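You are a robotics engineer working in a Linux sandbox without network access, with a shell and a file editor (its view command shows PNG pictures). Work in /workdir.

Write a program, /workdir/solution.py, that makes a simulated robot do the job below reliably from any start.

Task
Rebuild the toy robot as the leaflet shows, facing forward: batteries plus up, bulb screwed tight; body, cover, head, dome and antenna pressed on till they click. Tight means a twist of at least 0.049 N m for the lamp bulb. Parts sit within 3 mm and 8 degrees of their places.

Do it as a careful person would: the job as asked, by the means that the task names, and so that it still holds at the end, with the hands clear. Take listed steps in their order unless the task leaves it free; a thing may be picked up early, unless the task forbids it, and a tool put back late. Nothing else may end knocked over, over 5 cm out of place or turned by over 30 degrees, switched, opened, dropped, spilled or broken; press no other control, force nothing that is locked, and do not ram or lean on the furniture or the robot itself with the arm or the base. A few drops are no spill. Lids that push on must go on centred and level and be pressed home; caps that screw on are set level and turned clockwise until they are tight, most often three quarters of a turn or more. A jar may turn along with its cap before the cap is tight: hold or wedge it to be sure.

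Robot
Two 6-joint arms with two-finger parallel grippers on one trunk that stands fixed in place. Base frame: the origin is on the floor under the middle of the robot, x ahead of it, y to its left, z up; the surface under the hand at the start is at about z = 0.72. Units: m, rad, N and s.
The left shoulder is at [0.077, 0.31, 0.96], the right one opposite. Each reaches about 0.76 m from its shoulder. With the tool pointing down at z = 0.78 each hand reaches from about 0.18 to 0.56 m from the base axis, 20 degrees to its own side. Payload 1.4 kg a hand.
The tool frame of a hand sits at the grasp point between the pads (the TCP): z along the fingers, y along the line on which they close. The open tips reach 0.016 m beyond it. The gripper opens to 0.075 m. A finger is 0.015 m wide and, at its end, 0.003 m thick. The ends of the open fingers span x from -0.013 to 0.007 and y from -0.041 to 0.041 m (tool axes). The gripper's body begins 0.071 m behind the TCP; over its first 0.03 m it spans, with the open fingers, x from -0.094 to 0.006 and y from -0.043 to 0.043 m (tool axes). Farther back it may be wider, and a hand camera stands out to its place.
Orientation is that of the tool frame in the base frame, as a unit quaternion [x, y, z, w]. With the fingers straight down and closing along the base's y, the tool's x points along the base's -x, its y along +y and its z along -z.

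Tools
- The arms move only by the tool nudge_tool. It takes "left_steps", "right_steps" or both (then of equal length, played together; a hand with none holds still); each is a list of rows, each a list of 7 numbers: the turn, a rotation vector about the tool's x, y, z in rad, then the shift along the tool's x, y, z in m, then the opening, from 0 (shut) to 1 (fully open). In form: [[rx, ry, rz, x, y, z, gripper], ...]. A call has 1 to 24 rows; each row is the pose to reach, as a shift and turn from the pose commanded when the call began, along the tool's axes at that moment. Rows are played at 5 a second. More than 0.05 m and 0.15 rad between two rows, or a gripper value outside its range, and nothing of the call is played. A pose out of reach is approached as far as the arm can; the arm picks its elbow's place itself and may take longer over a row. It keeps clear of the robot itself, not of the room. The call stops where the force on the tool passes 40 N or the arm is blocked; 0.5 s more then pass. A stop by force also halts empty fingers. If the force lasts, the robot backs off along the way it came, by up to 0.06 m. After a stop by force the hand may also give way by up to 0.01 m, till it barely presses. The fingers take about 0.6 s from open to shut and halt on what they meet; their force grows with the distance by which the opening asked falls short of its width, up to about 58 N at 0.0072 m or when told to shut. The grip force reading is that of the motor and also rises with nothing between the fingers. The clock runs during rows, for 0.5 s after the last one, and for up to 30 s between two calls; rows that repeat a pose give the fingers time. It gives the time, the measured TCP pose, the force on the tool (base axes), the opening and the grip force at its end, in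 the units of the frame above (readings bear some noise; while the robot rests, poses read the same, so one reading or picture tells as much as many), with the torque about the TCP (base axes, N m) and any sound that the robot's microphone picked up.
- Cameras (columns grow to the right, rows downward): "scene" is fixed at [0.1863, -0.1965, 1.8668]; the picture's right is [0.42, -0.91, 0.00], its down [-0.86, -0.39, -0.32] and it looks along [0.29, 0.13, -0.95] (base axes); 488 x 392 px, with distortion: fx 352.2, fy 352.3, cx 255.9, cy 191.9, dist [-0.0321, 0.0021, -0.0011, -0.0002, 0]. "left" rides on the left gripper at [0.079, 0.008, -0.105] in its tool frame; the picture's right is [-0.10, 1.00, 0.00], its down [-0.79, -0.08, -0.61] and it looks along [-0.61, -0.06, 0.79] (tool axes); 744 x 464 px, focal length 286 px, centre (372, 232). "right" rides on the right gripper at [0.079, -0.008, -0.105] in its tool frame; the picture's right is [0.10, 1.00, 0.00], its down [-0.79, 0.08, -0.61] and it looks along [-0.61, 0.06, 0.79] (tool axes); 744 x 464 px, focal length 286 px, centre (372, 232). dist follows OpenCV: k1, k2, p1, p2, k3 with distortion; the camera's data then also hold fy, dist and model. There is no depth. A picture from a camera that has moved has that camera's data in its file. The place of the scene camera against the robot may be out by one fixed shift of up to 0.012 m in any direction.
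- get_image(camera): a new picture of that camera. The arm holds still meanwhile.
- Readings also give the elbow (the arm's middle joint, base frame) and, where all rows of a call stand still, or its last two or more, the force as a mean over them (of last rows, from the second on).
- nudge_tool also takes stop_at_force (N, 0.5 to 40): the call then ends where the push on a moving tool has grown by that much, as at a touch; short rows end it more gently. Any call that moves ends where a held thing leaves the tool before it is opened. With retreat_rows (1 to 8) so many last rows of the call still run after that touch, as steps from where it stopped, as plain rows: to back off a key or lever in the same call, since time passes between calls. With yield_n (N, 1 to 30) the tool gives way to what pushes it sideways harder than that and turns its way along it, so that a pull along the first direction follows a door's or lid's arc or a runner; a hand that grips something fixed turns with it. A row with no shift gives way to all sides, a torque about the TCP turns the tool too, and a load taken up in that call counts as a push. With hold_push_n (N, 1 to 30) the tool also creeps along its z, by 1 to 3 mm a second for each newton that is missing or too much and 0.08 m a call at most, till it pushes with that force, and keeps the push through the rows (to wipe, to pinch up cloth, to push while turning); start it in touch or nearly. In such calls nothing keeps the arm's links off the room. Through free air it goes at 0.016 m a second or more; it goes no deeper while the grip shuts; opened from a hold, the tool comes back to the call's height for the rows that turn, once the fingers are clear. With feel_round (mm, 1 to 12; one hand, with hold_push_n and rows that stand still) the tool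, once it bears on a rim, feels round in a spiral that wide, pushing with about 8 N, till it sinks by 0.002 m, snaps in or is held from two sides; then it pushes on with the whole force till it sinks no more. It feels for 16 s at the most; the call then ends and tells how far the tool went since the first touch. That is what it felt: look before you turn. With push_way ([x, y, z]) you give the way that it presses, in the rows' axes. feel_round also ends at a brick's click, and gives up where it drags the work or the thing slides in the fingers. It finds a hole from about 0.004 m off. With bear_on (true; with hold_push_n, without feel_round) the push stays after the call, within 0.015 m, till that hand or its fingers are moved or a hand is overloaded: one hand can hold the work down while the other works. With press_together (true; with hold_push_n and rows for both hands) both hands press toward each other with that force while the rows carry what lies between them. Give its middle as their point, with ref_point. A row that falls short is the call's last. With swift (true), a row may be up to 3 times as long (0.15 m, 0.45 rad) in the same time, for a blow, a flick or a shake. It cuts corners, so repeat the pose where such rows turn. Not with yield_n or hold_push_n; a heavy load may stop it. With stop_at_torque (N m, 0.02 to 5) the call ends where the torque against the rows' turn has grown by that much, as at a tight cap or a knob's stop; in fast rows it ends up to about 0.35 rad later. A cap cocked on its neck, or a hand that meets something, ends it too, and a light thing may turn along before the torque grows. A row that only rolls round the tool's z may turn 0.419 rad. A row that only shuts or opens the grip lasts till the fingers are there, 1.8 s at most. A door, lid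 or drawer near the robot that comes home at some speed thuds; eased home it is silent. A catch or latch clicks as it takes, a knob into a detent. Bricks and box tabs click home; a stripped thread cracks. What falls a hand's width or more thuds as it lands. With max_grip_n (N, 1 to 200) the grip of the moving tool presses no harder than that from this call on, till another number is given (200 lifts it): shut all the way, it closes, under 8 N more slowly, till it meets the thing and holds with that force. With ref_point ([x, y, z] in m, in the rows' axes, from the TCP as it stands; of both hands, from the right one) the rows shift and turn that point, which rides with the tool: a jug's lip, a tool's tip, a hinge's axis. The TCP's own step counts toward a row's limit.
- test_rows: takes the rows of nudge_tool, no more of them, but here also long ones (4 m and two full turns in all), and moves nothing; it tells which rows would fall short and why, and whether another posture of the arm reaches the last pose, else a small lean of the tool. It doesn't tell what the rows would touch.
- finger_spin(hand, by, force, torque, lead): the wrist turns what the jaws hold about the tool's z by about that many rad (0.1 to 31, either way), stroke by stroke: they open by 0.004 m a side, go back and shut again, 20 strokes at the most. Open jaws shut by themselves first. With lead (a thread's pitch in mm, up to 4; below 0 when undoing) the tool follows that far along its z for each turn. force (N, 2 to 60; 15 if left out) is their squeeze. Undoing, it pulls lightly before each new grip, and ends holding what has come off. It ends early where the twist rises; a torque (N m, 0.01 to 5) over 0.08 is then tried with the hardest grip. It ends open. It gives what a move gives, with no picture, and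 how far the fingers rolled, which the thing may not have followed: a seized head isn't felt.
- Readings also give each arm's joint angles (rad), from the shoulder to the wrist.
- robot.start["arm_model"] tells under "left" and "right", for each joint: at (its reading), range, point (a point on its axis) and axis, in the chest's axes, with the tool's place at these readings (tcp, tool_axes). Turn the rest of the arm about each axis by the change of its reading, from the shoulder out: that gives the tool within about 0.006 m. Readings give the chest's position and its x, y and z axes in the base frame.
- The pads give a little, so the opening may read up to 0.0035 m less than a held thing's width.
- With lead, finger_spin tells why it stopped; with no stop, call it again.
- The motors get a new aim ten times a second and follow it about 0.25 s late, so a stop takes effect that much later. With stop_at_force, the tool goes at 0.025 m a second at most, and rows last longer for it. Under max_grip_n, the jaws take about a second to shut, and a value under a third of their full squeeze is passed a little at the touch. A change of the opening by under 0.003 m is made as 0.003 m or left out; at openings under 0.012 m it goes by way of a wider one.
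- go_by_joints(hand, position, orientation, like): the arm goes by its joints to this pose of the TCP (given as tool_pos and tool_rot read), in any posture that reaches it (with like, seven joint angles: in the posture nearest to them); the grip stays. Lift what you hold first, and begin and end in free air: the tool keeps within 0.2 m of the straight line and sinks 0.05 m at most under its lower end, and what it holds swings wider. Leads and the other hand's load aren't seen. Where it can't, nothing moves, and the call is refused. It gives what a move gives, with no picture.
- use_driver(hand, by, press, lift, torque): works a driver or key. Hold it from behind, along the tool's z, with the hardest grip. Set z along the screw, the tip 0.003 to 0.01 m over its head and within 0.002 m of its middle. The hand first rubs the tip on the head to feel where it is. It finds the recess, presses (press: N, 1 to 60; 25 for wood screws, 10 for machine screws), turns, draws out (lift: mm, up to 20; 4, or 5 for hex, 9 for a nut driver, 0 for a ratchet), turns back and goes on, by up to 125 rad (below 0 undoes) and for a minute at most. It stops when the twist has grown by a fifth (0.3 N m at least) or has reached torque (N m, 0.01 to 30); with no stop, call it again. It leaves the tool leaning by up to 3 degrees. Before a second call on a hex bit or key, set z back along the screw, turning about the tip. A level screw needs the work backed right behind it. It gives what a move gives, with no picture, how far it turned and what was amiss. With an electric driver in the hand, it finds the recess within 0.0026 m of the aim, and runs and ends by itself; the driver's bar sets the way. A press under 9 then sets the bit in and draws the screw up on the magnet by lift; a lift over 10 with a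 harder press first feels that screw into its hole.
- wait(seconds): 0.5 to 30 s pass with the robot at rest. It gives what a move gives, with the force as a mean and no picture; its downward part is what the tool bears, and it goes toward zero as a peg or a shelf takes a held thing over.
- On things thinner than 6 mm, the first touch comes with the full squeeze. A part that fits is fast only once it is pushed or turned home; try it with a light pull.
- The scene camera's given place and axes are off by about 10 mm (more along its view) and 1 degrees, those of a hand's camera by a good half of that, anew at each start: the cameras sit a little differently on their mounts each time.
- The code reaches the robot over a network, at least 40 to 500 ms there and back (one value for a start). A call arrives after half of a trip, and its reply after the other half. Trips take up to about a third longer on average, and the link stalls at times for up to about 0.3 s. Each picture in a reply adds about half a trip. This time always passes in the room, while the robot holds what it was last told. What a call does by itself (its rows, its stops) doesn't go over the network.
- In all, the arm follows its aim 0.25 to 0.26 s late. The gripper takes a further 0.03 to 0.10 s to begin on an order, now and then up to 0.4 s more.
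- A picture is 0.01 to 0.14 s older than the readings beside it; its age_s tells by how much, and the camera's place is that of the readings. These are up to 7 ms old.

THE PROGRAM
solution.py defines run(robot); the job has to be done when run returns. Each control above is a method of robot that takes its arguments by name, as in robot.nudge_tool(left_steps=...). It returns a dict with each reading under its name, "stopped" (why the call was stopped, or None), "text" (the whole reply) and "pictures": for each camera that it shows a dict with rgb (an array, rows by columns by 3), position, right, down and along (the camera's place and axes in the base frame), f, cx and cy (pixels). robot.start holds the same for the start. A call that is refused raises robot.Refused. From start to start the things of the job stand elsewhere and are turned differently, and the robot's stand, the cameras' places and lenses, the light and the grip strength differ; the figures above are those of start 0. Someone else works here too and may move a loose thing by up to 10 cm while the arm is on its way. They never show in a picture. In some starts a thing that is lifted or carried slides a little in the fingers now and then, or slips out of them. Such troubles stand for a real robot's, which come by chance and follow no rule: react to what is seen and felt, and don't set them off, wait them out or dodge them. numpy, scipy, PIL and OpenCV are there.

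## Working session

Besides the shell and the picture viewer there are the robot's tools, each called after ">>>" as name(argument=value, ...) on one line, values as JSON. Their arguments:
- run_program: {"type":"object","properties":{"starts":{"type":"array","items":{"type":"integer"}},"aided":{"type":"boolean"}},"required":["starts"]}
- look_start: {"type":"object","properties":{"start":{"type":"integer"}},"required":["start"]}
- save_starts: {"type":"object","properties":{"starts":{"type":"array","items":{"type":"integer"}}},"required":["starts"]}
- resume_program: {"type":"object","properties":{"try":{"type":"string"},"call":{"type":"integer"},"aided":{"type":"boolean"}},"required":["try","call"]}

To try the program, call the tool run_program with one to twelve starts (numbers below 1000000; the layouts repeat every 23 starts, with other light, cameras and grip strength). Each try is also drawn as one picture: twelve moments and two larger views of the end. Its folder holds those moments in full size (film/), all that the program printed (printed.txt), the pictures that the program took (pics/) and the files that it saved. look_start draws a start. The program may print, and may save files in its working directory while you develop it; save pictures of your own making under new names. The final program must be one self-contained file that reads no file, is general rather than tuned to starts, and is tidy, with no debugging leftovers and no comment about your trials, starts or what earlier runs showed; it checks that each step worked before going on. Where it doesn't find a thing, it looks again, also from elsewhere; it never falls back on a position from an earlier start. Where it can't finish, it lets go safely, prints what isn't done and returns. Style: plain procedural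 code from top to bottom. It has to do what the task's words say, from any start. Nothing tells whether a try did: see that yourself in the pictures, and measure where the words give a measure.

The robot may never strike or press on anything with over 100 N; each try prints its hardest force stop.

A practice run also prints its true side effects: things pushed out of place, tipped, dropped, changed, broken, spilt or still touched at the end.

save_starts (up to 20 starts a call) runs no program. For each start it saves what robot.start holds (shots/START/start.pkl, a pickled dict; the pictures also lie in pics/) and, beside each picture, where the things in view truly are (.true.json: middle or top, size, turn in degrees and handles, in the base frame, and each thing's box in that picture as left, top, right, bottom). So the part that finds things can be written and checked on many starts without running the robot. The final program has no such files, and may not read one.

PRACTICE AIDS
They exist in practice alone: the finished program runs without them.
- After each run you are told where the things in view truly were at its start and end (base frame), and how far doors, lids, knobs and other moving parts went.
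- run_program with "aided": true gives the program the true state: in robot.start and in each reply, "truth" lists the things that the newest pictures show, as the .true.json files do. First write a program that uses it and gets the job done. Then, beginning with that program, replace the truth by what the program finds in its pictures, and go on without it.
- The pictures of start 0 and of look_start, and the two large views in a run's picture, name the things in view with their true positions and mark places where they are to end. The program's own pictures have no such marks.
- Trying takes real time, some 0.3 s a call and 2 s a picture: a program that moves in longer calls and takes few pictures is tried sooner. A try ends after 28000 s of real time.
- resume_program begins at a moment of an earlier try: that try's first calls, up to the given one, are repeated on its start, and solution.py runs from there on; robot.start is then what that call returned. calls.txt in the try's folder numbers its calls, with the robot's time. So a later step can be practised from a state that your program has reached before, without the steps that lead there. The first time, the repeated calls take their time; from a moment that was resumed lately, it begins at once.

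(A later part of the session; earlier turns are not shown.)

```bash
cd /workdir; cat src/i_skills.py
```

```text
# ---------------------------------------------------------------- Picking up and putting down

SQUEEZE = dict(base=45, body=40, cover=40, head=40, bulb=15, dome=20)  # N; 25 for the rest
PRESSED = 0.045  # how far below its place a hand is aimed when it presses hardest


def hands_for(point):
    """The hands in the order in which they suit for a look at a place."""
    return sorted(SIDE, key=lambda hand: bool(riding(hand)) - SIDE[hand] * point[1])


def look_at(points, distance, tilt, across=None):
    """Looks at a place with the hand that can, and gives that hand."""
    for hand in hands_for(points.mean(0)):
        with contextlib.suppress(RuntimeError):
            aim_camera(hand, points, distance, tilt, across)
            look(hand)
            return hand
    raise RuntimeError('no camera has a view of the place')


def doubt_of(name, frame='room'):
    """How far (m) a thing's outer points may be from where they are thought to be."""
    A = adjoint(shift(-shape(name)['middle'])) @ relative(frame, name)[1]
    variance = np.diag(A @ now['P'] @ A.T)
    return np.sqrt(variance[3:].sum() + variance[:2 if kind_of(name) in ROUND else 3].sum() * shape(name)['radius'] ** 2)


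def landmarks(name):
    return apply(where(name), shape(name)['middle'] + 1.1 * (thing_balls(name)[:60:4, :3] - shape(name)['middle']))


def line_of_sight(hand, point):
    return (point - where(hand + ' camera')[:3, 3]) * [1, 1, 0]


def inspect(name):
    """Looks at a loose thing from close by, and from other sides if that leaves a doubt. Tells whether it was there."""
    across = None
    for _ in range(3):
        hand = look_at(landmarks(name), 0.125 + shape(name)['radius'], 40, across)
        if trust_in(name) < 0.55:
            return False
        if not frames[name].get('rivals') and doubt_of(name, hand) < 2.5 * MM and trust_in(name) > 0.7:
            break
        across = line_of_sight(hand, middle_of(name))
    return True


def widest_opening(name, tool, width):
    """As wide an opening as there is room for round a thing."""
    for opening in np.minimum(width + np.array([18, 12]) * MM, 75 * MM):
        balls = placed(np.array([tool, tool @ rise(-0.015)]), gripper_balls(round(opening / MM)))
        balls[..., 2] = np.maximum(balls[..., 2], TABLE + 0.006 + balls[..., 3])
        if gap_to_room(balls, [name]).min() > 2.5 * MM:
            return opening
    return opening_for(width)


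def watch(hand, name):
    """Looks at a thing that the hand is about to touch, and at its neighbours. It must be where it was."""
    before = where(name)
    near = [other for other in known() if other != name and np.linalg.norm(middle_of(other) - middle_of(name)) < 0.13]
    if look(hand, [name] + near)[name] and frames[name]['misses'] and 'step' not in frames[name]:
        raise RuntimeError(f'the {kind_of(name)} is not where it was')
    moved = np.linalg.norm(apply(before, shape(name)['corners']) - apply(where(name), shape(name)['corners']), axis=1).max()
    if moved > 0.012 + 0.05 * shape(name)['radius']:
        raise RuntimeError(f'the {kind_of(name)} has moved')


def surround(name, hand, grip, width):
    """Gets the open jaws round a thing. Where they have little room, they try a little to either side too."""
    kind, opening = kind_of(name), widest_opening(name, where(name) @ grip, width)
    claim(hand, where(name) @ grip, rise(-PRESSED * ('step' in frames[name] and kind != 'bulb')) @ where(name) @ grip)
    go(hand, joints_for(hand, where(name) @ grip @ rise(-back_of(kind, grip))), opening)
    watch(hand, name)
    slack, depth = (opening - width) / 2 / MM, depth_of(kind, grip)
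    for aside in (0, 1.3, -1.3)[:3 if slack < 5 else 1]:
        before = grip @ shift([0, aside * MM, -depth - 0.003])
        bring(hand, where(name) @ before, TIPS, 3, 0.45 * slack, 2)
        if slack < 5:
            watch(hand, name)
            bring(hand, where(name) @ before, TIPS, 2.5, 0.3 * slack, 3)
            bring(hand, where(name) @ before @ rise(min(depth, 0.005)), TIPS, 2.5, 0.45 * slack, 2)
        glide(hand, where(name) @ grip, 0.004)
        if np.linalg.norm(miss_of(hand, where(name) @ grip, TIPS)[3:]) < 0.007:
            return bring(hand, where(name) @ grip, TIPS, 4, [2, 2, 1.2 if kind in SLIM else 2.5], 2)
        glide(hand, where(name) @ grip @ rise(-depth - 0.012), 0.005)
        touch(name, 3)
        watch(hand, name)
    raise RuntimeError(f'the fingers did not get round the {kind}')


def touch(name, amount):
    """A thing, or the toy that it is on, may have moved by about so many mm and degrees."""
    mover, moved = might_move(name)
    loosen(mover, moved * (amount / 5) ** 2)


def take_hold(name, hand, grip, width):
    """Shuts the jaws on a thing."""
    surround(name, hand, grip, width)
    opening = arms[hand]['opening']
    set_jaws(hand, 0, max_grip_n=SQUEEZE.get(kind_of(name), 25))
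    if not -min(4.5 * MM, 0.75 * width) < arms[hand]['width'] - width < 2.5 * MM:
        set_jaws(hand, opening)
        frames[name]['resting'] = False
        disturb(name, 15, 6)
        raise RuntimeError(f'the jaws did not shut squarely on the {kind_of(name)}')
    disturb(name, 3, 1.5)
    move_onto(hand, name)
    frames[name].update(width=arms[hand]['width'], resting=False, fumbles=0)
    assume(hand, name, inv(grip), apply(grip, TIPS), [1, 1e3, 1.5], [1e3, 0.3, 1e3])


def has_slipped(name):
    return arms[frames[name]['on']]['width'] < max(frames[name]['width'] - 3.5 * MM, 0.4 * frames[name]['width'])


def sight_held(name, views, doubted=False):
    """Measures how a thing sits in the jaws. It must be there, and about as it was."""
    kind, before = kind_of(name), frames[name]['pose']
    if has_slipped(name):
        raise RuntimeError(f'the {kind} has slipped from the jaws')
    score = sight_part(name, views, doubted)
    if frames[name]['misses']:
        frames[name]['pose'] = before
        raise RuntimeError(f'the {kind} cannot be made out in the jaws')
    change = untwist(shift(-TIPS) @ frames[name]['pose'] @ inv(before) @ shift(TIPS))
    if np.linalg.norm(change[:3]) > 22 * DEG or np.linalg.norm(change[3:]) > 0.012:
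        raise RuntimeError(f'the {kind} sits another way in the jaws')
    return score


def check_hold(name):
    """Looks at a held thing afresh, for it may have slid."""
    hand = frames[name]['on']
    loosen(name, play_in_jaws(name, 2, 1.3))
    return sight_held(name, {hand: take_view(hand)})


def pick(name, move):
    hand = move['hand']
    frames[name]['fumbles'] += 1
    relabel(name, move['turn'])
    frames[name]['rivals'] = [(inv(move['turn']) @ S @ move['turn'], lag) for S, lag in frames[name].get('rivals') or []]
    take_hold(name, hand, move['grip'], move['width'])
    frames[name]['taken'] = where(hand)
    above = rise(max(LIFT, frames[name].pop('lift', 0))) @ where(hand)
    glide(hand, above, 0.005)
    if miss_of(hand, above, TIPS)[5] > 0.007:
        dip(hand, TIPS, -miss_of(hand, above, TIPS)[5])
    check_hold(name)


def let_go(name, parent='room'):
    """Opens the jaws and draws the hand back."""
    hand = frames[name]['on']
    move_onto(parent, name)
    open_up(hand, name, frames[name]['width'])


def open_up(hand, name, width):
    relax(hand)
    set_jaws(hand, min(widest_opening(name, where(hand), width + 1 * MM), width + 13 * MM))
    disturb(name, 3, 1.5)
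    draw_back(hand, back_of(kind_of(name), inv(where(name)) @ where(hand)))


def draw_back(hand, back=0.035):
    """Takes the hand back along its fingers, or as near to that as it can go."""
    tool = where(hand)
    for T in (tool @ rise(-back), rise(0.4 * back) @ tool @ rise(-0.6 * back), rise(back) @ tool):
        if leeway(joints_for(hand, T)) > 0:
            return glide(hand, T, 0.006)


def put_down(name, target):
    hand = frames[name]['on']
    claim(hand, target @ inv(frames[name]['pose']))
    go(hand, joints_for(hand, rise(0.022) @ target @ inv(frames[name]['pose'])))
    check_hold(name)
    glide(hand, rise(-0.002) @ target @ inv(frames[name]['pose']), 0.004)
    let_go(name)
    look(hand)


def put_back(name):
    """Lets a held thing go where it was taken."""
    hand, tool = frames[name]['on'], frames[name]['taken']
    claim(hand, tool)
    go(hand, joints_for(hand, rise(LIFT) @ tool))
    bring(hand, rise(0.018) @ tool, TIPS, 2, 0.7, 3)
    glide(hand, tool, 0.003)
    let_go(name)
    disturb(name, 8, 5)
    look(hand)


def shove(name, hand, start, way, travel, move):
    """Pushes a thing along the table with the shut fingers."""
    grip = inv(where(name)) @ start
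    claim(hand, start, shift(way * travel) @ start)
    go(hand, joints_for(hand, start @ rise(-back_of(kind_of(name), grip))), 0)
    watch(hand, name)
    start = where(name) @ grip
    bring(hand, start, TIPS_END, 4, 1.8, 2)
    push_along(hand, shift(way * (travel + 2 * MM)) @ start, way)
    share = np.clip(miss_of(hand, start, TIPS_END)[3:] @ -way / travel, 0, 1)
    middle = middle_of(name)
    move = shift(middle) @ twist(share * untwist(shift(-middle) @ move @ shift(middle))) @ shift(-middle)
    frames[name]['shoved'] = frames[name].get('shoved', 0) + apply(move, middle) - middle
    for other in [name] + [other for other in riding('room') if name in FOAMS and other != name and lies_on(name, other)]:
        frames[other].update(pose=move @ frames[other]['pose'], resting=False, fumbles=0)
        disturb(other, [2, 2, 7], [7, 7, 2])
    glide(hand, shift(-0.008 * way) @ where(hand), 0.005)
    draw_back(hand, 0.05)
    look(hand)
    inspect(name)


# ---------------------------------------------------------------- Putting parts in and making them fast

TIGHT = 0.07  # N m; well over the twist that makes the bulb tight
ASIDES = [[(0, 0)] * 3, [(0, 0), (0.7, 0), (-0.7, 0), (0, 0.7), (0, -0.7)], [(0, 0), (1, 1), (-1, -1), (1, -1), (-1, 1)]]  # mm


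def foot_of(kind):
    """The point of a part that meets its seat first."""
    return np.array([0, 0, 0.064 - ENTRY['arm'] * MM if kind == 'arm' else 0])


def off_seat(name, step):
    """The turn (rad) and the shift of its foot (m) by which a part is off its seat, in the seat's axes."""
    T, foot = inv(seat_of(step)) @ relative(step[1], name)[0], foot_of(step[0])
    tilt = np.r_[np.cross([0, 0, 1], T[:3, 2])[:2], 0] if step[0] in ROUND and T[2, 2] > 0 else untwist(T)[:3]
    return np.r_[tilt, apply(T, foot) - foot]


def look_at_toy(name, step, doubted=False):
    """Both cameras look at the toy and a part for it, first the one that did not bring the part. Gives how well the part showed."""
    views = {hand: take_view(hand) for hand in (OTHER[now['worker']], now['worker'])}
    touch('base', 0.25)
    scores = [(other, sight(view, hand, other)) for hand, view in views.items() for other in known() if frames[other].get('home')]
    seen = [score for other, score in scores if score and kind_of(other) in ('base', 'body', 'cover', 'head')]
    if 0 < max(seen, default=0) < 0.45:
        frames['base']['lost'] = True
        raise RuntimeError('the toy is not where it was')
    if frames[name]['on'] not in SIDE:
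        return sight_part(name, views, doubted)
    loosen(name, play_in_jaws(name, 0.3, 0.15))
    return sight_held(name, views, doubted)


def watch_from_aside(hand, step, watcher, beside):
    """Aims a camera at the mouth of a seat, across another camera's line of sight and clear of the other arm."""
    mouth = apply(where(step[1]) @ seat_of(step), foot_of(step[0])) + [0, 0, ENTRY[step[0]] * MM]
    ring = mouth + [(x, y, z) for x, y in ((0.012, 0), (-0.012, 0), (0, 0.012), (0, -0.012)) for z in (0.002, 0.014)]
    if arms[hand]['opening'] > 0.01:
        set_jaws(hand, 0.004)
    aim_camera(hand, ring, 0.14, 60, line_of_sight(watcher, mouth), beside)


def line_up(name, step, height, aside=(0, 0)):
    """Brings a part just over its seat, where a dip of the shoulder will lead it in."""
    hand, kind, off = frames[name]['on'], step[0], off_seat(name, step)
    if np.linalg.norm(off[:3]) > 35 * DEG or np.linalg.norm(off[3:5]) > 0.035:
        raise RuntimeError(f'the {kind} is far from its seat')
    point = apply(frames[name]['pose'], foot_of(kind))
    slant = point_rates(hand, point)[3:, 1]
    over = slant / slant[2] * height + np.array([*aside, ENTRY[kind]]) * MM
    fine, tries = (1.0, 3) if height > 3 * MM else (0.5 if kind in ('leg', 'body', 'head') else 0.3, 4)
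    bring(hand, shift(over) @ where(step[1]) @ seat_of(step) @ inv(frames[name]['pose']), point,
          [1.3, 1.3, 6 if kind in ROUND else 0.6 if kind in ('panel', 'cover') else 1.2], [fine, fine, 1.3], tries)


def lead_in(name, step, asides):
    """Gets a part's foot into its seat, trying round about if it lands on the rim. Tells whether it is in."""
    hand, kind, entry = frames[name]['on'], step[0], ENTRY[step[0]] * MM
    line_up(name, step, 4 * MM)
    look_at_toy(name, step)
    for aside in asides:
        line_up(name, step, 2.2 * MM, aside)
        point = apply(frames[name]['pose'], foot_of(kind))
        dip(hand, point, off_seat(name, step)[5] - entry + min(entry, 5 * MM) + 1 * MM)
        look_at_toy(name, step)
        if entry - 3 * MM < off_seat(name, step)[5] < entry + 1.5 * MM:
            press(hand, point, 3.0 if where(hand)[2, 2] < -0.8 else 2.0, 0.6)
            relax(hand)
            look_at_toy(name, step)
        height = off_seat(name, step)[5]
        if height < IN[kind] * MM or height > entry + 3 * MM:
            return height < entry
        dip(hand, point, height - entry - 2.2 * MM)
    return False


def press_home(hand, point):
    """Presses harder and harder till there is a click."""
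    with contextlib.suppress(RuntimeError):
        for force in (6, 11, 15, 18, 21, 24, 27, 30):
            if not now['clicked']:
                press(hand, point, force, 0.5 * (force > 20))
    relax(hand)


def lower_in(name, step, height):
    """Takes a part that has entered down its seat. Tells whether it may be let go."""
    hand, kind = frames[name]['on'], step[0]
    point, upright = apply(frames[name]['pose'], foot_of(kind)), where(hand)[2, 2] < -np.cos(32 * DEG)
    if kind in PRESSED_HELD and upright:
        press_home(hand, point)
        if not now['clicked']:
            look_at_toy(name, step)
        return now['clicked'] or off_seat(name, step)[5] < IN[kind] * MM
    for _ in range(2):
        glide(hand, where(step[1]) @ seat_of(step) @ rise(height - 1 * MM) @ inv(frames[name]['pose']), 0.003)
        look_at_toy(name, step)
        if off_seat(name, step)[5] < height + (8 if kind in LET_GO else 4.6) * MM:
            break
        press(hand, point, 3.0 if upright else 2.0, 0.6)
        relax(hand)
    return True


def put_in(name, step, target):
    """Puts a held part into its seat while the other camera watches, from another side after each failure."""
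    hand, kind, seat = frames[name]['on'], step[0], where(step[1]) @ seat_of(step)
    height = apply(inv(seat) @ target, shape(name)['middle'])[2] - shape(name)['middle'][2]
    relabel(name, inv(target) @ seat @ rise(height))
    frames[name]['rivals'] = [] if kind == 'leg' else frames[name]['rivals']
    hovers = np.array([hover_of(kind, share) for share in (1, 0.8, 0.6, 0.45)])
    hover = hovers[np.argmax(np.minimum(leeway(joints_for(hand, seat @ hovers @ inv(frames[name]['pose']))), 0))]
    low, high = np.array([seat @ rise(height), seat @ hover]) @ inv(frames[name]['pose'])
    tools = [low, high, low @ rise(-back_of(kind, inv(frames[name]['pose'])))] + [rise(-PRESSED) @ low] * (kind in PRESSED_HELD)
    claim(hand, *tools)
    go(hand, joints_for(hand, high))
    check_hold(name)
    now['clicked'] = False
    for watcher, asides in zip([hand, OTHER[hand], OTHER[hand]], ASIDES):
        watch_from_aside(OTHER[hand], step, watcher, list(joints_for(hand, np.array(tools))))
        loosen(name, play_in_jaws(name, 1.5, 1.5))
        look_at_toy(name, step, True)
        if lead_in(name, step, asides) and lower_in(name, step, height):
            break
        glide(hand, rise(hover[2, 3] - off_seat(name, step)[5]) @ where(hand), 0.004)
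        touch(step[1], 1.5)
        disturb(step[1], [0.1, 0.1, 1], [0.4, 0.4, 0.1])
        look_at_toy(name, step)
    else:
        raise RuntimeError(f'the {kind} does not go in')
    frames[name].update(step=step, presses=0, reviews=0)
    let_go(name, step[1])
    if kind in LET_GO:
        enter(name, step[1], seat_of(step), spread(0.7, [0.3, 0.3, 2]))


def press_on_top(name, step):
    """Presses a part home with the tips of the shut fingers."""
    leans = np.array([0, 7, -7, 14, -14, 22, -22]) * DEG
    top = dict(body=0.07, head=0.04).get(step[0], shape(name)['corners'][:, 2].max())
    grips = rise(top) @ turn(2, np.arange(0, 360, 15) * DEG)[:, None] @ turn(1, np.pi + leans) @ shift(-TIPS_END)
    cost, hand, grip = easiest(name, grips.reshape(-1, 4, 4), -7 * MM, [rise(0.015)], np.tile(5 * np.abs(leans), 24))
    if cost == np.inf:
        raise RuntimeError(f'no hand can get on top of the {step[0]}')
    claim(hand, where(name) @ grip, rise(-PRESSED) @ where(name) @ grip)
    go(hand, joints_for(hand, rise(0.015) @ where(name) @ grip), 0)
    watch(hand, name)
    bring(hand, rise(0.004) @ where(name) @ grip, TIPS_END, 3, [0.9, 0.9, 1.5], 3)
    dip(hand, TIPS_END, 7 * MM)
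    press_home(hand, TIPS_END)
    glide(hand, rise(0.025) @ where(hand), 0.005)


def press_by_grip(name, step):
    """Grips a part from above where it stands and presses it home: hard if it has a catch, else lightly."""
    grips, widths, extra = (np.concatenate([column] * len(symmetries(step[0]))) for column in grips_of(step[0]))
    grips = np.repeat(symmetries(step[0]), len(grips_of(step[0])[0]), 0) @ grips
    lean = np.arccos(np.clip(-(where(name) @ grips)[:, 2, 2], -1, 1))
    choices = [(*easiest(name, grips[some], width, [rise(-max(0, off_seat(name, step)[5]))], extra[some] + 3 * lean[some]), width)
               for width in np.unique(widths[lean < 33 * DEG]) for some in [(lean < 33 * DEG) & (widths == width)]]
    cost, hand, grip, width = min(choices, key=lambda choice: choice[0], default=[np.inf] * 4)
    if cost == np.inf:
        raise RuntimeError(f'no hand can grip the {step[0]} from above')
    surround(name, hand, grip, width)
    set_jaws(hand, 0, max_grip_n=SQUEEZE.get(step[0], 40))
    point = apply(inv(where(hand)) @ where(name), foot_of(step[0]))
    if step[0] in CLICKS:
        press_home(hand, point)
    else:
        press(hand, point, 6, 0.7)
    open_up(hand, name, width)


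def askew():
    """The turn (rad) that would make the toy face the robot."""
    return untwist(turn(2, -np.pi / 2) @ inv(where('base')))[2]


def turn_toy():
    """Grips the toy by its cover and turns it on the table till it faces the robot."""
    middle, (grips, widths, extra) = shift(middle_of('base')), grips_of('cover')
    moves = middle @ turn(2, np.linspace(0, askew(), 20)[1:]) @ inv(middle)
    some = (widths == widths.max()) & (grips[:, 2, 2] < -0.85)
    ends = [leeway(joints_for(hand, moves[-1] @ where('cover') @ rise(0.03) @ grips[some])) for hand in SIDE]
    cost, hand, grip = easiest('cover', grips[some], widths.max(), [], extra[some] + np.where(np.array(ends) > 0.1, 0, np.inf))
    if cost == np.inf:
        raise RuntimeError('no hand can turn the toy')
    claim(hand, *moves[::6] @ where('cover') @ grip)
    surround('cover', hand, grip, widths.max())
    set_jaws(hand, 0, max_grip_n=SQUEEZE['cover'])
    held = inv(where(hand)) @ where('base')
    try:
        follow(hand, joints_for(hand, moves @ where(hand)))
    finally:
        frames['base'].update(pose=where(hand) @ held, resting=False)
        disturb('base', [1, 1, 4], [3, 3, 1.5])
    open_up(hand, 'cover', widths.max())
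    make_fast('cover', frames['cover']['step'])
    look(hand)
    inspect('base')


def twist_bulb(hand, name, angle):
    """Turns the bulb in the jaws clockwise. Tells whether its twist ended the stroke."""
    axis = shift(apply(where(hand), [apply(inv(where(hand)), middle_of(name))[0], 0, 0.008]))
    turns = [turn(2, -part) @ rise(-min(2 * part, 1) * MM) for part in np.linspace(0, angle, 17)[1:]]
    try:
        follow(hand, joints_for(hand, axis @ np.array(turns) @ inv(axis) @ where(hand)), stop_at_torque=TIGHT)
    except RuntimeError as stop:
        if 'torque' not in str(stop) and 'twist' not in str(stop):
            raise
        return True
    return False


def screw_tight(name, step):
    """Turns the bulb stroke by stroke, with a grip that slips before it can strip the thread, till it twice resists. Tells whether it did."""
    half, width = 0.9, 14.6 * MM
    rolls = where(name) @ turn(2, np.array([-half, half])) @ inv(where(name))
    cost, hand, grip = easiest(name, rise(0.0305) @ turn(2, np.arange(0, 360, 15) * DEG) @ DOWN @ shift([1.5 * MM, 0, 0]), width, rolls)
    if cost == np.inf:
        raise RuntimeError('no hand can turn the bulb')
    claim(hand, *(rolls @ where(name) @ grip))
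    surround(name, hand, turn(2, half) @ grip, width)
    opening, stops = arms[hand]['opening'], 0
    for stroke in range(20):
        set_jaws(hand, 0, max_grip_n=12 + max(0, stroke - 13))
        if abs(arms[hand]['width'] - width) < 2.5 * MM:
            stops = (stops + 1) * twist_bulb(hand, name, 2 * half)
        set_jaws(hand, opening)
        disturb(name, 0.3, [0.2, 0.2, 0.7])
        if stops > 1:
            break
        reached = untwist(inv(where(name)) @ where(hand) @ inv(grip))[2]
        follow(hand, joints_for(hand, where(name) @ turn(2, np.linspace(reached, half, 15)[1:]) @ grip))
        look_at_toy(name, step)
        bring(hand, where(name) @ turn(2, half) @ grip, TIPS, 4, [1.2, 1.2, 1.5], 2)
    draw_back(hand)
    return stops > 1
```

```bash
cd /workdir; cat src/f_motion.py; cat dev/st.py; cat dev/lg.sh
```

```text
# ---------------------------------------------------------------- Moving soft arms

STIFFNESS = np.array([80, 80, 80, 10, 10, 10.0])                # N m / rad
FRICTION = np.array([5.5, 7, 4.5, 9, 9.5, 9]) * 1e-3            # how far an unloaded joint trails its aim as it slides
JUMP = np.array([1.2, 3, 3, 1.8, 1.8, 2]) * 1e-3                # how far off a short slide may end
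CREEPING = np.array([0.055, 0.01, 0.025, 0.05, 0.035, 0.05])    # the share of a smaller lead that a joint makes up in a second
WEIGHTS = dict(base=5, body=1.4, cover=0.6, head=0.6, leg=0.45, battery=0.23, arm=0.25)  # N
SLIDES = np.array(list(itertools.product((False, True), repeat=6)))
ROW_TIME = 0.2


def leads(hand, q):
    """How far the aim must lead each joint to bear the weights, and how much farther to make it slide."""
    load = [(WEIGHTS.get(kind_of(name), 0.1), 6, apply(frames[name]['pose'], shape(name)['middle'])) for name in riding(hand)]
    own, load = own_weight(q), own_weight(q, load)
    return arms[hand]['bias'] - (0.04 * own + load) / STIFFNESS, FRICTION + np.abs(own + load) * [0, 0.14, 0.14, 0.07, 0.07, 0] / STIFFNESS


def at_rest(hand):
    """The aim that leaves the joints unstrained where they stand."""
    return arms[hand]['q'] + leads(hand, arms[hand]['q'])[0]


def rows_for(hand, aims):
    steps = inv(forward(hand, arms[hand]['aim'])) @ forward(hand, np.array(aims))
    return [untwist(step).tolist() + [float(np.clip(arms[hand]['opening'] / (75 * MM), 0, 1))] for step in steps]


def play(hand, aims, opening=None, **options):
    """Plays joint aims as rows. After a stop the arm is eased where it stands."""
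    arm = arms[hand]
    arm['opening'] = arm['opening'] if opening is None else min(opening, 75 * MM)
    aims, rows = np.clip(aims, LOWEST - [0, 0, 0.1, 0, 0, 0], HIGHEST), []
    for a, b in zip([arm['aim'], *aims], aims):
        step = inv(forward(hand, a)) @ forward(hand, b)
        rows += list(np.linspace(a, b, int(max(np.linalg.norm(step[:3, 3]) / 0.044, angle_of(step) / 0.135)) + 2)[1:])
    for first in range(0, len(rows), 24):
        reply = now['robot'].nudge_tool(**{hand + '_steps': rows_for(hand, rows[first:first + 24])}, **options)
        take_in(reply)
        arm['aim'] = rows[:first + 24][-1]
        if reply['stopped'] or 'out of reach' in reply['text']:
            ease(hand)
            raise RuntimeError(f'the {hand} arm was stopped ({reply["stopped"] or "out of reach"})')


def ease(hand):
    """Sets the arm's aim to where it stands."""
    arms[hand]['aim'] = np.clip(at_rest(hand), LOWEST - [0, 0, 0.1, 0, 0, 0], HIGHEST)
    T = forward(hand, arms[hand]['aim'])
    try:
        take_in(now['robot'].go_by_joints(hand=hand, position=T[:3, 3].tolist(), orientation=Rotation.from_matrix(T[:3, :3]).as_quat().tolist(),
                                          like=list(now['reply'][hand + '_joint angles'])))
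    except now['robot'].Refused:
        print(f'The {hand} arm could not be eased.')


def follow(hand, way, opening=None, **options):
    """Leads the joints along a way by as much as they trail, and leaves them unstrained at its end."""
    arm, (bearing, friction) = arms[hand], leads(hand, way)
    steps, sense = np.diff([arm['q'], *way], axis=0), [np.zeros(6)]
    for step in steps:
        sense.append(np.clip(sense[-1] + step / 0.003, -1, 1))
    aims = way + bearing + friction * sense[1:]
    play(hand, [*aims, aims[-1], aims[-1], way[-1] + bearing[-1]], opening, **options)
    return np.abs(steps[-5:].sum(0)) > 0.02


def glide(hand, T, pace=0.008, opening=None, **options):
    """Moves the tool in a straight line, by so much a row."""
    start = where(hand)
    change = untwist(inv(start) @ T)
    count = int(max(np.linalg.norm(change[3:]), 0.1 * np.linalg.norm(change[:3])) / pace) + 2
    way = joints_for(hand, np.array([start @ twist(change * (k + 1) / count) for k in range(count)]))
    if leeway(way).min() < -0.02:
        raise RuntimeError(f'a pose is out of the {hand} arm\'s reach')
    follow(hand, way, opening, **options)


def passable(hand, way, then):
    """Asks the robot whether an arm could go this way, and then the other arm that, without meeting each other or its body."""
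    way, other = way[np.linspace(len(way) - 1, 0, min(len(way), 20)).astype(int)[::-1]], OTHER[hand]
    rows = {hand + '_steps': rows_for(hand, [*way] + [way[-1]] * len(then)), other + '_steps': rows_for(other, [arms[other]['aim']] * len(way) + [*then])}
    return 'would meet' not in now['robot'].test_rows(**rows)['text']


def go(hand, goal, opening=None, beside=None):
    """Takes the arm to these joint angles by a clear way, slowly where that is narrow.

    The other arm makes room if it must, unless it is to stay and to go on through the joint angles given as beside.
    """
    arm, other = arms[hand], OTHER[hand]
    if opening is not None and abs(opening - arm['opening']) > 2 * MM and not riding(hand):
        set_jaws(hand, opening)
    found = find_way(hand, goal, 0.018) or find_way(hand, goal, 0.011)
    if found is None or not passable(hand, found[0], beside or []):
        if beside is None and travel_of(arms[other]['q'], home(other)) > 0.03:
            go(other, home(other), beside=[])
            return go(hand, goal, beside=[])
        raise RuntimeError(f'the {hand} arm has no clear way')
    way = np.vstack([arm['q'], found[0]])
    pace = np.minimum(np.clip(1.4 * found[1], 0.01, 0.04), 0.007 + 0.7 * travel_of(way[1:], goal))
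    rows = np.r_[0, np.cumsum(travel_of(way[1:], way[:-1]) / pace)]
    times = np.linspace(0, rows[-1], int(rows[-1]) + 2)[1:]
    slid = follow(hand, np.array([np.interp(times, rows, joint) for joint in way.T]).T)
    if np.abs(arm['q'] - goal).max() > 0.06:
        ease(hand)
        raise RuntimeError(f'the {hand} arm fell short')
    arm.update(bias=arm['bias'] + 0.08 * slid * np.clip(goal - arm['q'], -0.008, 0.008), drag=np.zeros((2, 6)),
               trail=[*arm['trail'][-8:], *way[::len(way) // 8 + 1]])


def home(hand):
    return backward(hand, shift([0.29, 0.4 * SIDE[hand], 0.97]) @ DOWN)


def claim(hand, *tools):
    """Notes where a hand is about to work, and sends the other arm home if that stands close to there."""
    q, other = joints_for(hand, np.array(tools)), OTHER[hand]
    now.update(trying=[(hand, q[0])], worker=hand)
    if gap_to_arm(other, arms[other]['q'], all_balls(hand, q)).min() < 0.028:
        go(other, home(other), beside=[])


def set_jaws(hand, opening, **options):
    play(hand, [arms[hand]['aim']], opening, **options)


def relax(hand):
    """Takes the strain off the joints where they stand. After a click it bears down a little, so as not to pull the catch open."""
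    give = point_rates(hand, TIPS)[5] / STIFFNESS
    play(hand, np.linspace(arms[hand]['aim'], at_rest(hand) - 3.0 * give * now['clicked'], 9 if now['clicked'] else 4)[1:])


def point_rates(hand, point):
    """How each joint turns the tool and shifts one of its points, in the room's axes."""
    q = arms[hand]['q']
    return adjoint(inv(pose(where(hand)[:3, :3].T, point))) @ jacobian(hand, q + joint_error(hand, q))


def miss_of(hand, T, point):
    """The turn and the shift of one of the tool's points that are still to be made, in the room's axes."""
    tool = where(hand)
    return np.r_[untwist(T @ inv(tool))[:3], apply(T, point) - apply(tool, point)]


def inch(hand, miss, rates):
    """Makes up a small miss by sliding as few joints as will do; the others creep, with leads too small to make them jump."""
    arm, (bearing, friction) = arms[hand], leads(hand, arms[hand]['q'])
    counts = np.where(SLIDES.any(1), 7, 18)
    reach = np.where(SLIDES, 0.03, 0.6 * friction * CREEPING * ROW_TIME * counts[:, None])
    scaled = rates * reach[:, None]
    pulls = np.linalg.inv(np.eye(6) + scaled @ np.swapaxes(scaled, 1, 2)) @ miss
    best = np.argmin(pulls @ miss + SLIDES @ np.sum((rates * JUMP) ** 2, 0))
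    step, slides, count, start = reach[best] * (pulls[best] @ scaled[best]), SLIDES[best], counts[best], arm['q']
    way, share = ((step > 0).astype(int), np.arange(6)), CREEPING * ROW_TIME * count
    trail = friction + arm['drag'][way]
    lead = np.where(slides, trail, np.minimum(1.5 * np.abs(step) / share, 0.6 * trail)) * np.sign(step)
    step = np.where(slides, step, lead * share)
    aims = start + bearing + lead + np.outer(np.minimum(np.arange(count) / (count - 4), 1), step)
    play(hand, [*aims, start + bearing + step])
    slid = slides | ((arm['q'] - start - step) * np.sign(step) > 0.002)
    arm['drag'][way] = np.where(slid, np.clip((aims[-1] - bearing - arm['q']) * np.sign(step) - friction, -0.005, 0.008), arm['drag'][way])


def bring(hand, T, point, degrees, millimetres, tries=5):
    """Brings the tool and one of its points this near to a pose."""
    weight = 1 / np.sqrt(np.diag(spread(degrees, millimetres)))
    if np.linalg.norm(miss_of(hand, T, point)[3:]) > 0.007:
        glide(hand, T, 0.005)
    for _ in range(tries):
        if np.linalg.norm(weight * miss_of(hand, T, point)) > 1:
            inch(hand, weight * miss_of(hand, T, point), weight[:, None] * point_rates(hand, point))


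def dip(hand, point, depth):
    """Lowers or raises a point of the tool by the shoulder alone. The other joints stick, so it keeps its line."""
    only, step = np.eye(6)[1], -depth / point_rates(hand, point)[5, 1]
    lead = at_rest(hand) + only * np.sign(step) * (leads(hand, arms[hand]['q'])[1] + arms[hand]['drag'][int(step > 0)])
    play(hand, [lead + only * step * share for share in (0, 0.25, 0.5, 0.75, 1, 1, 1)] + [at_rest(hand) + only * step])


def press(hand, point, force, sway=0.0):
    """Bears straight down with a point of the tool, each joint leading by as much as it will give, and may sway round (both in N)."""
    give, friction = point_rates(hand, point)[3:] / STIFFNESS, leads(hand, arms[hand]['q'])[1]
    aim = at_rest(hand) - force * give[2] - friction * np.tanh(force * give[2] / 0.015)
    sides = sway * np.array([(np.cos(a), np.sin(a)) for a in np.arange(12) * np.pi / 5]) @ give[:2]
    circle = aim + sides + FRICTION * np.tanh(sides / 0.004) if sway else []
    play(hand, [*np.linspace(arms[hand]['aim'], aim, 5)[1:], *circle, aim, aim])


def push_along(hand, goal, way):
    """Pushes with the fingertips along a way to a pose, a little harder each time that they stick."""
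    force, before = 0.5, np.inf
    for _ in range(22):
        left = miss_of(hand, goal, TIPS_END)[3:] @ way
        if left < 3 * MM:
            break
        force, before = min(force + (before - left < 3.5 * MM), 12), left
        q = joints_for(hand, shift(-way * max(left - 8 * MM, 0)) @ goal)
        (bearing, friction), lead = leads(hand, q), force * way @ point_rates(hand, TIPS_END)[3:] / STIFFNESS
        aim = q + bearing + lead + friction * np.tanh((q - arms[hand]['q'] + lead) / 0.006)
        play(hand, [*np.linspace(arms[hand]['aim'], aim, 4)[1:], aim])
    relax(hand)
exec(compile(open('/workdir/dev/full.py').read(),'/workdir/dev/full.py','exec'));exec(open('/workdir/dev/tools.py').read())
import glob
def lean(T): return np.degrees(np.arccos(np.clip(-T[...,2,2],-1,1)))
def load(run,k):
    d=sorted(glob.glob(f'/workdir/runs/*{run}'))[-1]
    c,n,a,f,e=pickle.load(open(f'{d}/state_{k}.pkl','rb'));now.clear();now.update(n,robot=None,reply={});arms.clear();arms.update(a);frames.clear();frames.update(f);errors.update(e);now['failed']=[];now['clicked']=False;[a.setdefault('trail',[]) for a in arms.values()]
def gaps(balls,skip=()):
    out={n:round(float(np.min(gap_to(shape(n),where(n),balls)))*1e3,1) for n in known() if n not in skip}
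    if 'shop' in now: out['shop']=round(float(np.min(gap_to(shape('shop'),now['shop'],balls)))*1e3,1)
    out['table']=round(float((balls[...,2]-balls[...,3]).min()-TABLE)*1e3,1)
    return {k:v for k,v in out.items() if v<29}
def load_at(run,k,call,held=None):
    """state at the start of step k, with arms and things as they were at the last picture before call"""
    load(run,k);d=sorted(glob.glob(f'/workdir/runs/*{run}'))[-1];REC,SNAP=pickle.load(open(d+'/rec.pkl','rb'))
    r=[r for r in REC if r[0]==call+1][0];c=max(k for k in SNAP if k<=call);W=SNAP[c][2]
    for h in SIDE: arms[h].update(aim=r[4][h][0],q=r[4][h][1],width=SNAP[c][3][h],opening=SNAP[c][3][h])
    for n in FOAMS+PARTS:
        if n in W:
            if n not in frames: enter(n,'room',W[n],spread(1,1))
            if held and n==held[0]: frames[n].update(on=held[1],pose=inv(W[held[1]])@W[n],width=arms[held[1]]['width'])
            else: frames[n]['pose']=inv(where(frames[n]['on']))@W[n]
def why(h,q):
    b=np.concatenate([placed(tool_at(h,q),hand_balls(h)),arm_balls(h,q)],-2);x,z=b[:,0]-b[:,3],b[:,2]-b[:,3]
    return np.round(tool_at(h,q)[:3,3],3),gaps(b,riding(h)),'all %.1f'%(gap_to_room(b,riding(h))*1e3),'arm %.1f'%(gap_to_arm(OTHER[h],arms[OTHER[h]]['q'],b)*1e3)
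def picture(run,call):
    d=sorted(glob.glob(f'/workdir/runs/*{run}'))[-1];REC,SNAP=pickle.load(open(d+'/rec.pkl','rb'))
    calls=[r[0] for r in REC if r[1]=='get_image'];files=sorted(glob.glob(d+'/pics/*.png'),key=lambda f:int(os.path.basename(f).split('_')[0]))[-len(calls):]
    rgb=np.ascontiguousarray(cv2.imread(files[calls.index(call)])[:,:,::-1]);h,v=SNAP[call][:2];g=wood_balance(rgb)
    return make_view(dict(rgb=rgb,f=v['f'],cx=v['centre'][0]+.5,cy=v['centre'][1]+.5),arms[h]['gain'] if g is None else g),h,rgb
# usage: lg.sh RUN FROMSTEP TOSTEP [extra grep -v patterns]
d=$(ls -d /workdir/runs/*$1 | tail -1)
sed -n "/STEP $2 /,/STEP $(($3+1)) /p" $d/log.txt | grep -v -e ' look:' -e 'glide:' -e 'aim_camera' -e 'every row is in' -e 'lead_in $' -e ' inspect [a-z]' -e 'take_hold [a-z]' -e 'put_in[ :]' -e 'let_go [a-z]' -e 'put_down[ :]' ${4:+-e "$4"} ${5:+-e "$5"} | sed -e 's/ [0-9]*s\] */] /' -e 's/look_at_toy: //' | cut -c1-${W:-150}
```

```bash
cd /workdir; W=170 bash dev/lg.sh 023_start36 8 9 | head -120
```

```text
[438] ======== STEP 8 ('arm', 'cover', (51.1, 0, -44), 0)
[438] locate 
[441] inspect: arm 1 True doubt 2.3 rivals 0 est [619, -205, 779] y-88 t2 true [620, -215, 779] y-90 t2
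[441] locate: arm 1
[441] plan: arm 1 cost 2.7 right w40 lean 31>30 last True to [ 0.28 -0.08  0.83] pad [11. -3. 82.]
[446] bring 1 [-0.3 0.2 -0.6 7.0 -0.7 -14.7] > [-0.1 0.4 -0.0 -2.2 -0.8 -1.7]
[448] take_hold: width 39.2/40.0 force 22.2 off [0.0 -0.1 -0.0 -0.0 -0.0 0.3]
[450] check_hold arm 1 0.77 moved [1.9 0.7 -0.8 -1.1 0.2 1.3] w39.2 est [621, -206, 808] y-88 t1 true [621, -216, 809] y-90 t0
[450] plan: arm 1 cost 0.6 right w39 lean 31>31 last True to [ 0.28 -0.08  0.83] pad [12. -5. 83.]
[456] check_hold arm 1 0.77 moved [-0.1 0.3 -0.0 -0.4 -0.1 0.6] w39.2 est [269, -92, 891] y-134 t0 true [271, -95, 891] y-135 t0
[460] off [1.4 -0.4 -0.4 6.9 -1.2 27.6] s0.74 doubt 0.59
[463] bring 3 [1.3 0.7 0.4 5.7 5.1 -7.7] > [0.2 -0.0 0.2 -0.4 0.5 0.6]
[465] off [0.2 -0.2 -0.1 -0.4 -0.3 19.4] s0.74 doubt 0.47
[469] bring 4 [0.3 0.0 0.1 -0.0 0.2 -1.2] > [0.2 0.2 0.5 -0.2 0.0 -1.4]
[470] dip: 9.6 z 885.0 F[-0.6, 0.5, 0.3]
[472] off [0.8 -1.4 -0.4 0.3 0.6 11.0] s0.75 doubt 0.47
[472] lead_in: True
[472] lower_in 
[475] off [0.4 0.2 0.1 0.0 0.9 0.9] s0.78 doubt 0.45
[475] lower_in: True
[478] let_go: est [274, -87, 865] y-134 t1 true [276, -92, 865] y-135 t2
[478] finish 
[480] off [2.0 1.3 0.4 -0.2 1.1 0.9] s0.83 doubt 0.62
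[480] finish: True
[480] ======== STEP 9 ('arm', 'cover', (-51.1, 0, -44), 180)
[480] locate 
[484] inspect: arm 2 True doubt 2.5 rivals 0 est [621, -311, 779] y-89 t2 true [620, -320, 779] y-90 t2
[484] locate: arm 2
[484] plan: None
[484] make_way 
[484] way_out: arm 2 -> rack right way [1.   0.01 0.  ] travel 29 cost 0.0
[484] shove rack est [555, -271, 762] y-89 t0 true [555, -280, 762] y-90 t0
[490] bring 1 [0.1 -0.2 -0.3 1.0 -0.0 -46.0] > [-0.0 -0.3 0.0 0.3 -0.1 0.8]
[496] push_along: [-0.2 2.5 0.4 -10.6 -0.2 -5.1] F[0.1, 0.6, -0.2]
[502] inspect: rack True doubt 2.5 rivals 0 est [584, -275, 762] y-93 t0 true [585, -284, 762] y-94 t0
[502] shove: est [584, -275, 762] y-93 t0 true [585, -284, 762] y-94 t0
[502] make_way: True
[502] locate 
[505] inspect: arm 2 True doubt 2.5 rivals 0 est [648, -318, 779] y-93 t2 true [647, -329, 779] y-94 t2
[505] locate: arm 2
[505] plan: None
[505] make_way 
[505] way_out: arm 2 -> rack right way [-0.05 -1.    0.  ] travel 27 cost 0.1
[505] shove rack est [585, -275, 762] y-93 t0 true [585, -284, 762] y-94 t0
[511] bring 1 [-0.1 -0.3 0.2 1.6 0.7 -31.7] > [-0.1 0.1 0.3 -0.6 -0.1 0.3]
[518] push_along: [-0.2 -0.0 -0.4 0.1 -5.1 -3.4] F[-6.4, -1.9, 0.2]
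[524] inspect: rack True doubt 2.3 rivals 0 est [588, -291, 762] y-92 t0 true [587, -301, 762] y-92 t0
[524] shove: est [588, -291, 762] y-92 t0 true [587, -301, 762] y-92 t0
[524] make_way: True
[524] locate 
[527] inspect: arm 2 True doubt 2.5 rivals 0 est [652, -334, 779] y-91 t2 true [650, -345, 779] y-92 t2
[527] locate: arm 2
[527] plan: None
[527] make_way 
[527] way_out: None
[527] make_way: False
[527] PRINT Trouble: the arm cannot be gripped as it lies.
[527] recover 
[527] locate 
[530] inspect: arm 2 True doubt 2.5 rivals 0 est [652, -334, 779] y-91 t2 true [650, -345, 779] y-92 t2
[530] locate: arm 2
[530] plan: None
[530] make_way 
[530] way_out: None
[530] make_way: False
[530] PRINT Trouble: the arm cannot be gripped as it lies.
[530] recover 
[530] locate 
[533] inspect: arm 2 True doubt 2.5 rivals 0 est [652, -334, 779] y-91 t2 true [650, -345, 779] y-92 t2
[533] locate: arm 2
[533] plan: None
[533] make_way 
[533] way_out: None
[533] make_way: False
[533] PRINT Trouble: the arm cannot be gripped as it lies.
[533] recover 
[533] locate 
[536] inspect: arm 2 True doubt 2.4 rivals 0 est [652, -334, 779] y-91 t2 true [650, -345, 779] y-92 t2
[536] locate: arm 2
[536] plan: None
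[536] make_way 
[536] way_out: None
[536] make_way: False
[536] PRINT Trouble: the arm cannot be gripped as it lies.
[536] recover 
[536] locate 
[539] inspect: arm 2 True doubt 2.4 rivals 0 est [652, -334, 779] y-91 t2 true [650, -345, 779] y-92 t2
[539] locate: arm 2
[539] plan: None
[539] make_way 
[539] way_out: None
[539] make_way: False
[539] PRINT Trouble: the arm cannot be gripped as it lies.
[539] recover 
[539] locate 
[542] inspect: arm 2 True doubt 2.4 rivals 0 est [652, -334, 779] y-91 t2 true [650, -345, 779] y-92 t2
[542] locate: arm 2
[542] plan: None
[542] make_way 
[542] way_out: None
[542] make_way: False
[542] PRINT Trouble: the arm cannot be gripped as it lies.
[542] recover 
[542] locate 
[545] inspect: arm 2 True doubt 2.4 rivals 0 est [652, -334, 779] y-91 t2 true [650, -345, 779] y-92 t2
[545] locate: arm 2
[545] plan: None
[545] make_way 
[545] way_out: None
[545] make_way: False
[545] PRINT Trouble: the arm cannot be gripped as it lies.
[545] recover 
[545] locate 
[548] inspect: arm 2 True doubt 2.4 rivals 0 est [652, -334, 779] y-91 t2 true [650, -345, 779] y-92 t2
[548] locate: arm 2
[548] plan: None
[548] make_way 
[548] way_out: None
[548] make_way: False
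[548] PRINT Trouble: the arm cannot be gripped as it lies.
```

```bash
cd /workdir; for s in 58 38 41; do echo == $s; W=150 bash dev/lg.sh 023_start$s 9 9 | grep -e plan -e way_out -e Trouble -e shove -e make_way | head -24; done
```

```text
== 58
[494] plan: None
[494] make_way 
[494] way_out: arm 2 -> rack right way [1.   0.04 0.  ] travel 29 cost 0.0
[494] shove rack est [561, -220, 763] y-88 t0 true [555, -230, 762] y-90 t0
[514] shove: est [587, -222, 763] y-91 t0 true [581, -233, 762] y-93 t0
[514] make_way: True
[517] plan: None
[517] make_way 
[517] way_out: arm 2 -> rack right way [-0.02 -1.    0.  ] travel 28 cost 0.1
[517] shove rack est [588, -222, 763] y-91 t0 true [581, -233, 762] y-93 t0
[537] shove: est [591, -248, 763] y-87 t0 true [585, -258, 762] y-89 t0
[537] make_way: True
[540] plan: None
[540] make_way 
[540] way_out: None
[540] make_way: False
[540] PRINT Trouble: the arm cannot be gripped as it lies.
[543] plan: None
[543] make_way 
[543] way_out: None
[543] make_way: False
[543] PRINT Trouble: the arm cannot be gripped as it lies.
[546] plan: None
[546] make_way 
== 38
[530] plan: None
[530] make_way 
[530] way_out: arm 2 -> rack right way [ 0.02 -1.    0.  ] travel 28 cost 0.0
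[530] shove rack est [570, -370, 762] y-89 t0 true [555, -380, 762] y-90 t0
[549] shove: est [574, -392, 763] y-86 t0 true [559, -402, 762] y-87 t0
[549] make_way: True
[552] plan: None
[552] make_way 
[552] way_out: None
[552] make_way: False
[552] PRINT Trouble: the arm cannot be gripped as it lies.
[557] plan: None
[557] make_way 
[557] way_out: None
[557] make_way: False
[557] PRINT Trouble: the arm cannot be gripped as it lies.
[560] plan: None
[560] make_way 
[560] way_out: None
[560] make_way: False
[560] PRINT Trouble: the arm cannot be gripped as it lies.
[563] plan: None
[563] make_way 
[563] way_out: None
== 41
[560] plan: None
[560] make_way 
[560] way_out: arm 2 -> rack right way [1. 0. 0.] travel 29 cost 0.0
[560] shove rack est [560, -335, 763] y-90 t0 true [555, -330, 762] y-90 t0
[579] shove: est [584, -333, 763] y-87 t0 true [579, -327, 762] y-87 t0
[579] make_way: True
[582] plan: None
[582] make_way 
[582] way_out: None
[582] make_way: False
[582] PRINT Trouble: the arm cannot be gripped as it lies.
[587] plan: None
[587] make_way 
[587] way_out: None
[587] make_way: False
[587] PRINT Trouble: the arm cannot be gripped as it lies.
[590] plan: None
[590] make_way 
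[590] way_out: None
[590] make_way: False
[590] PRINT Trouble: the arm cannot be gripped as it lies.
[593] plan: None
[593] make_way 
[593] way_out: None
```

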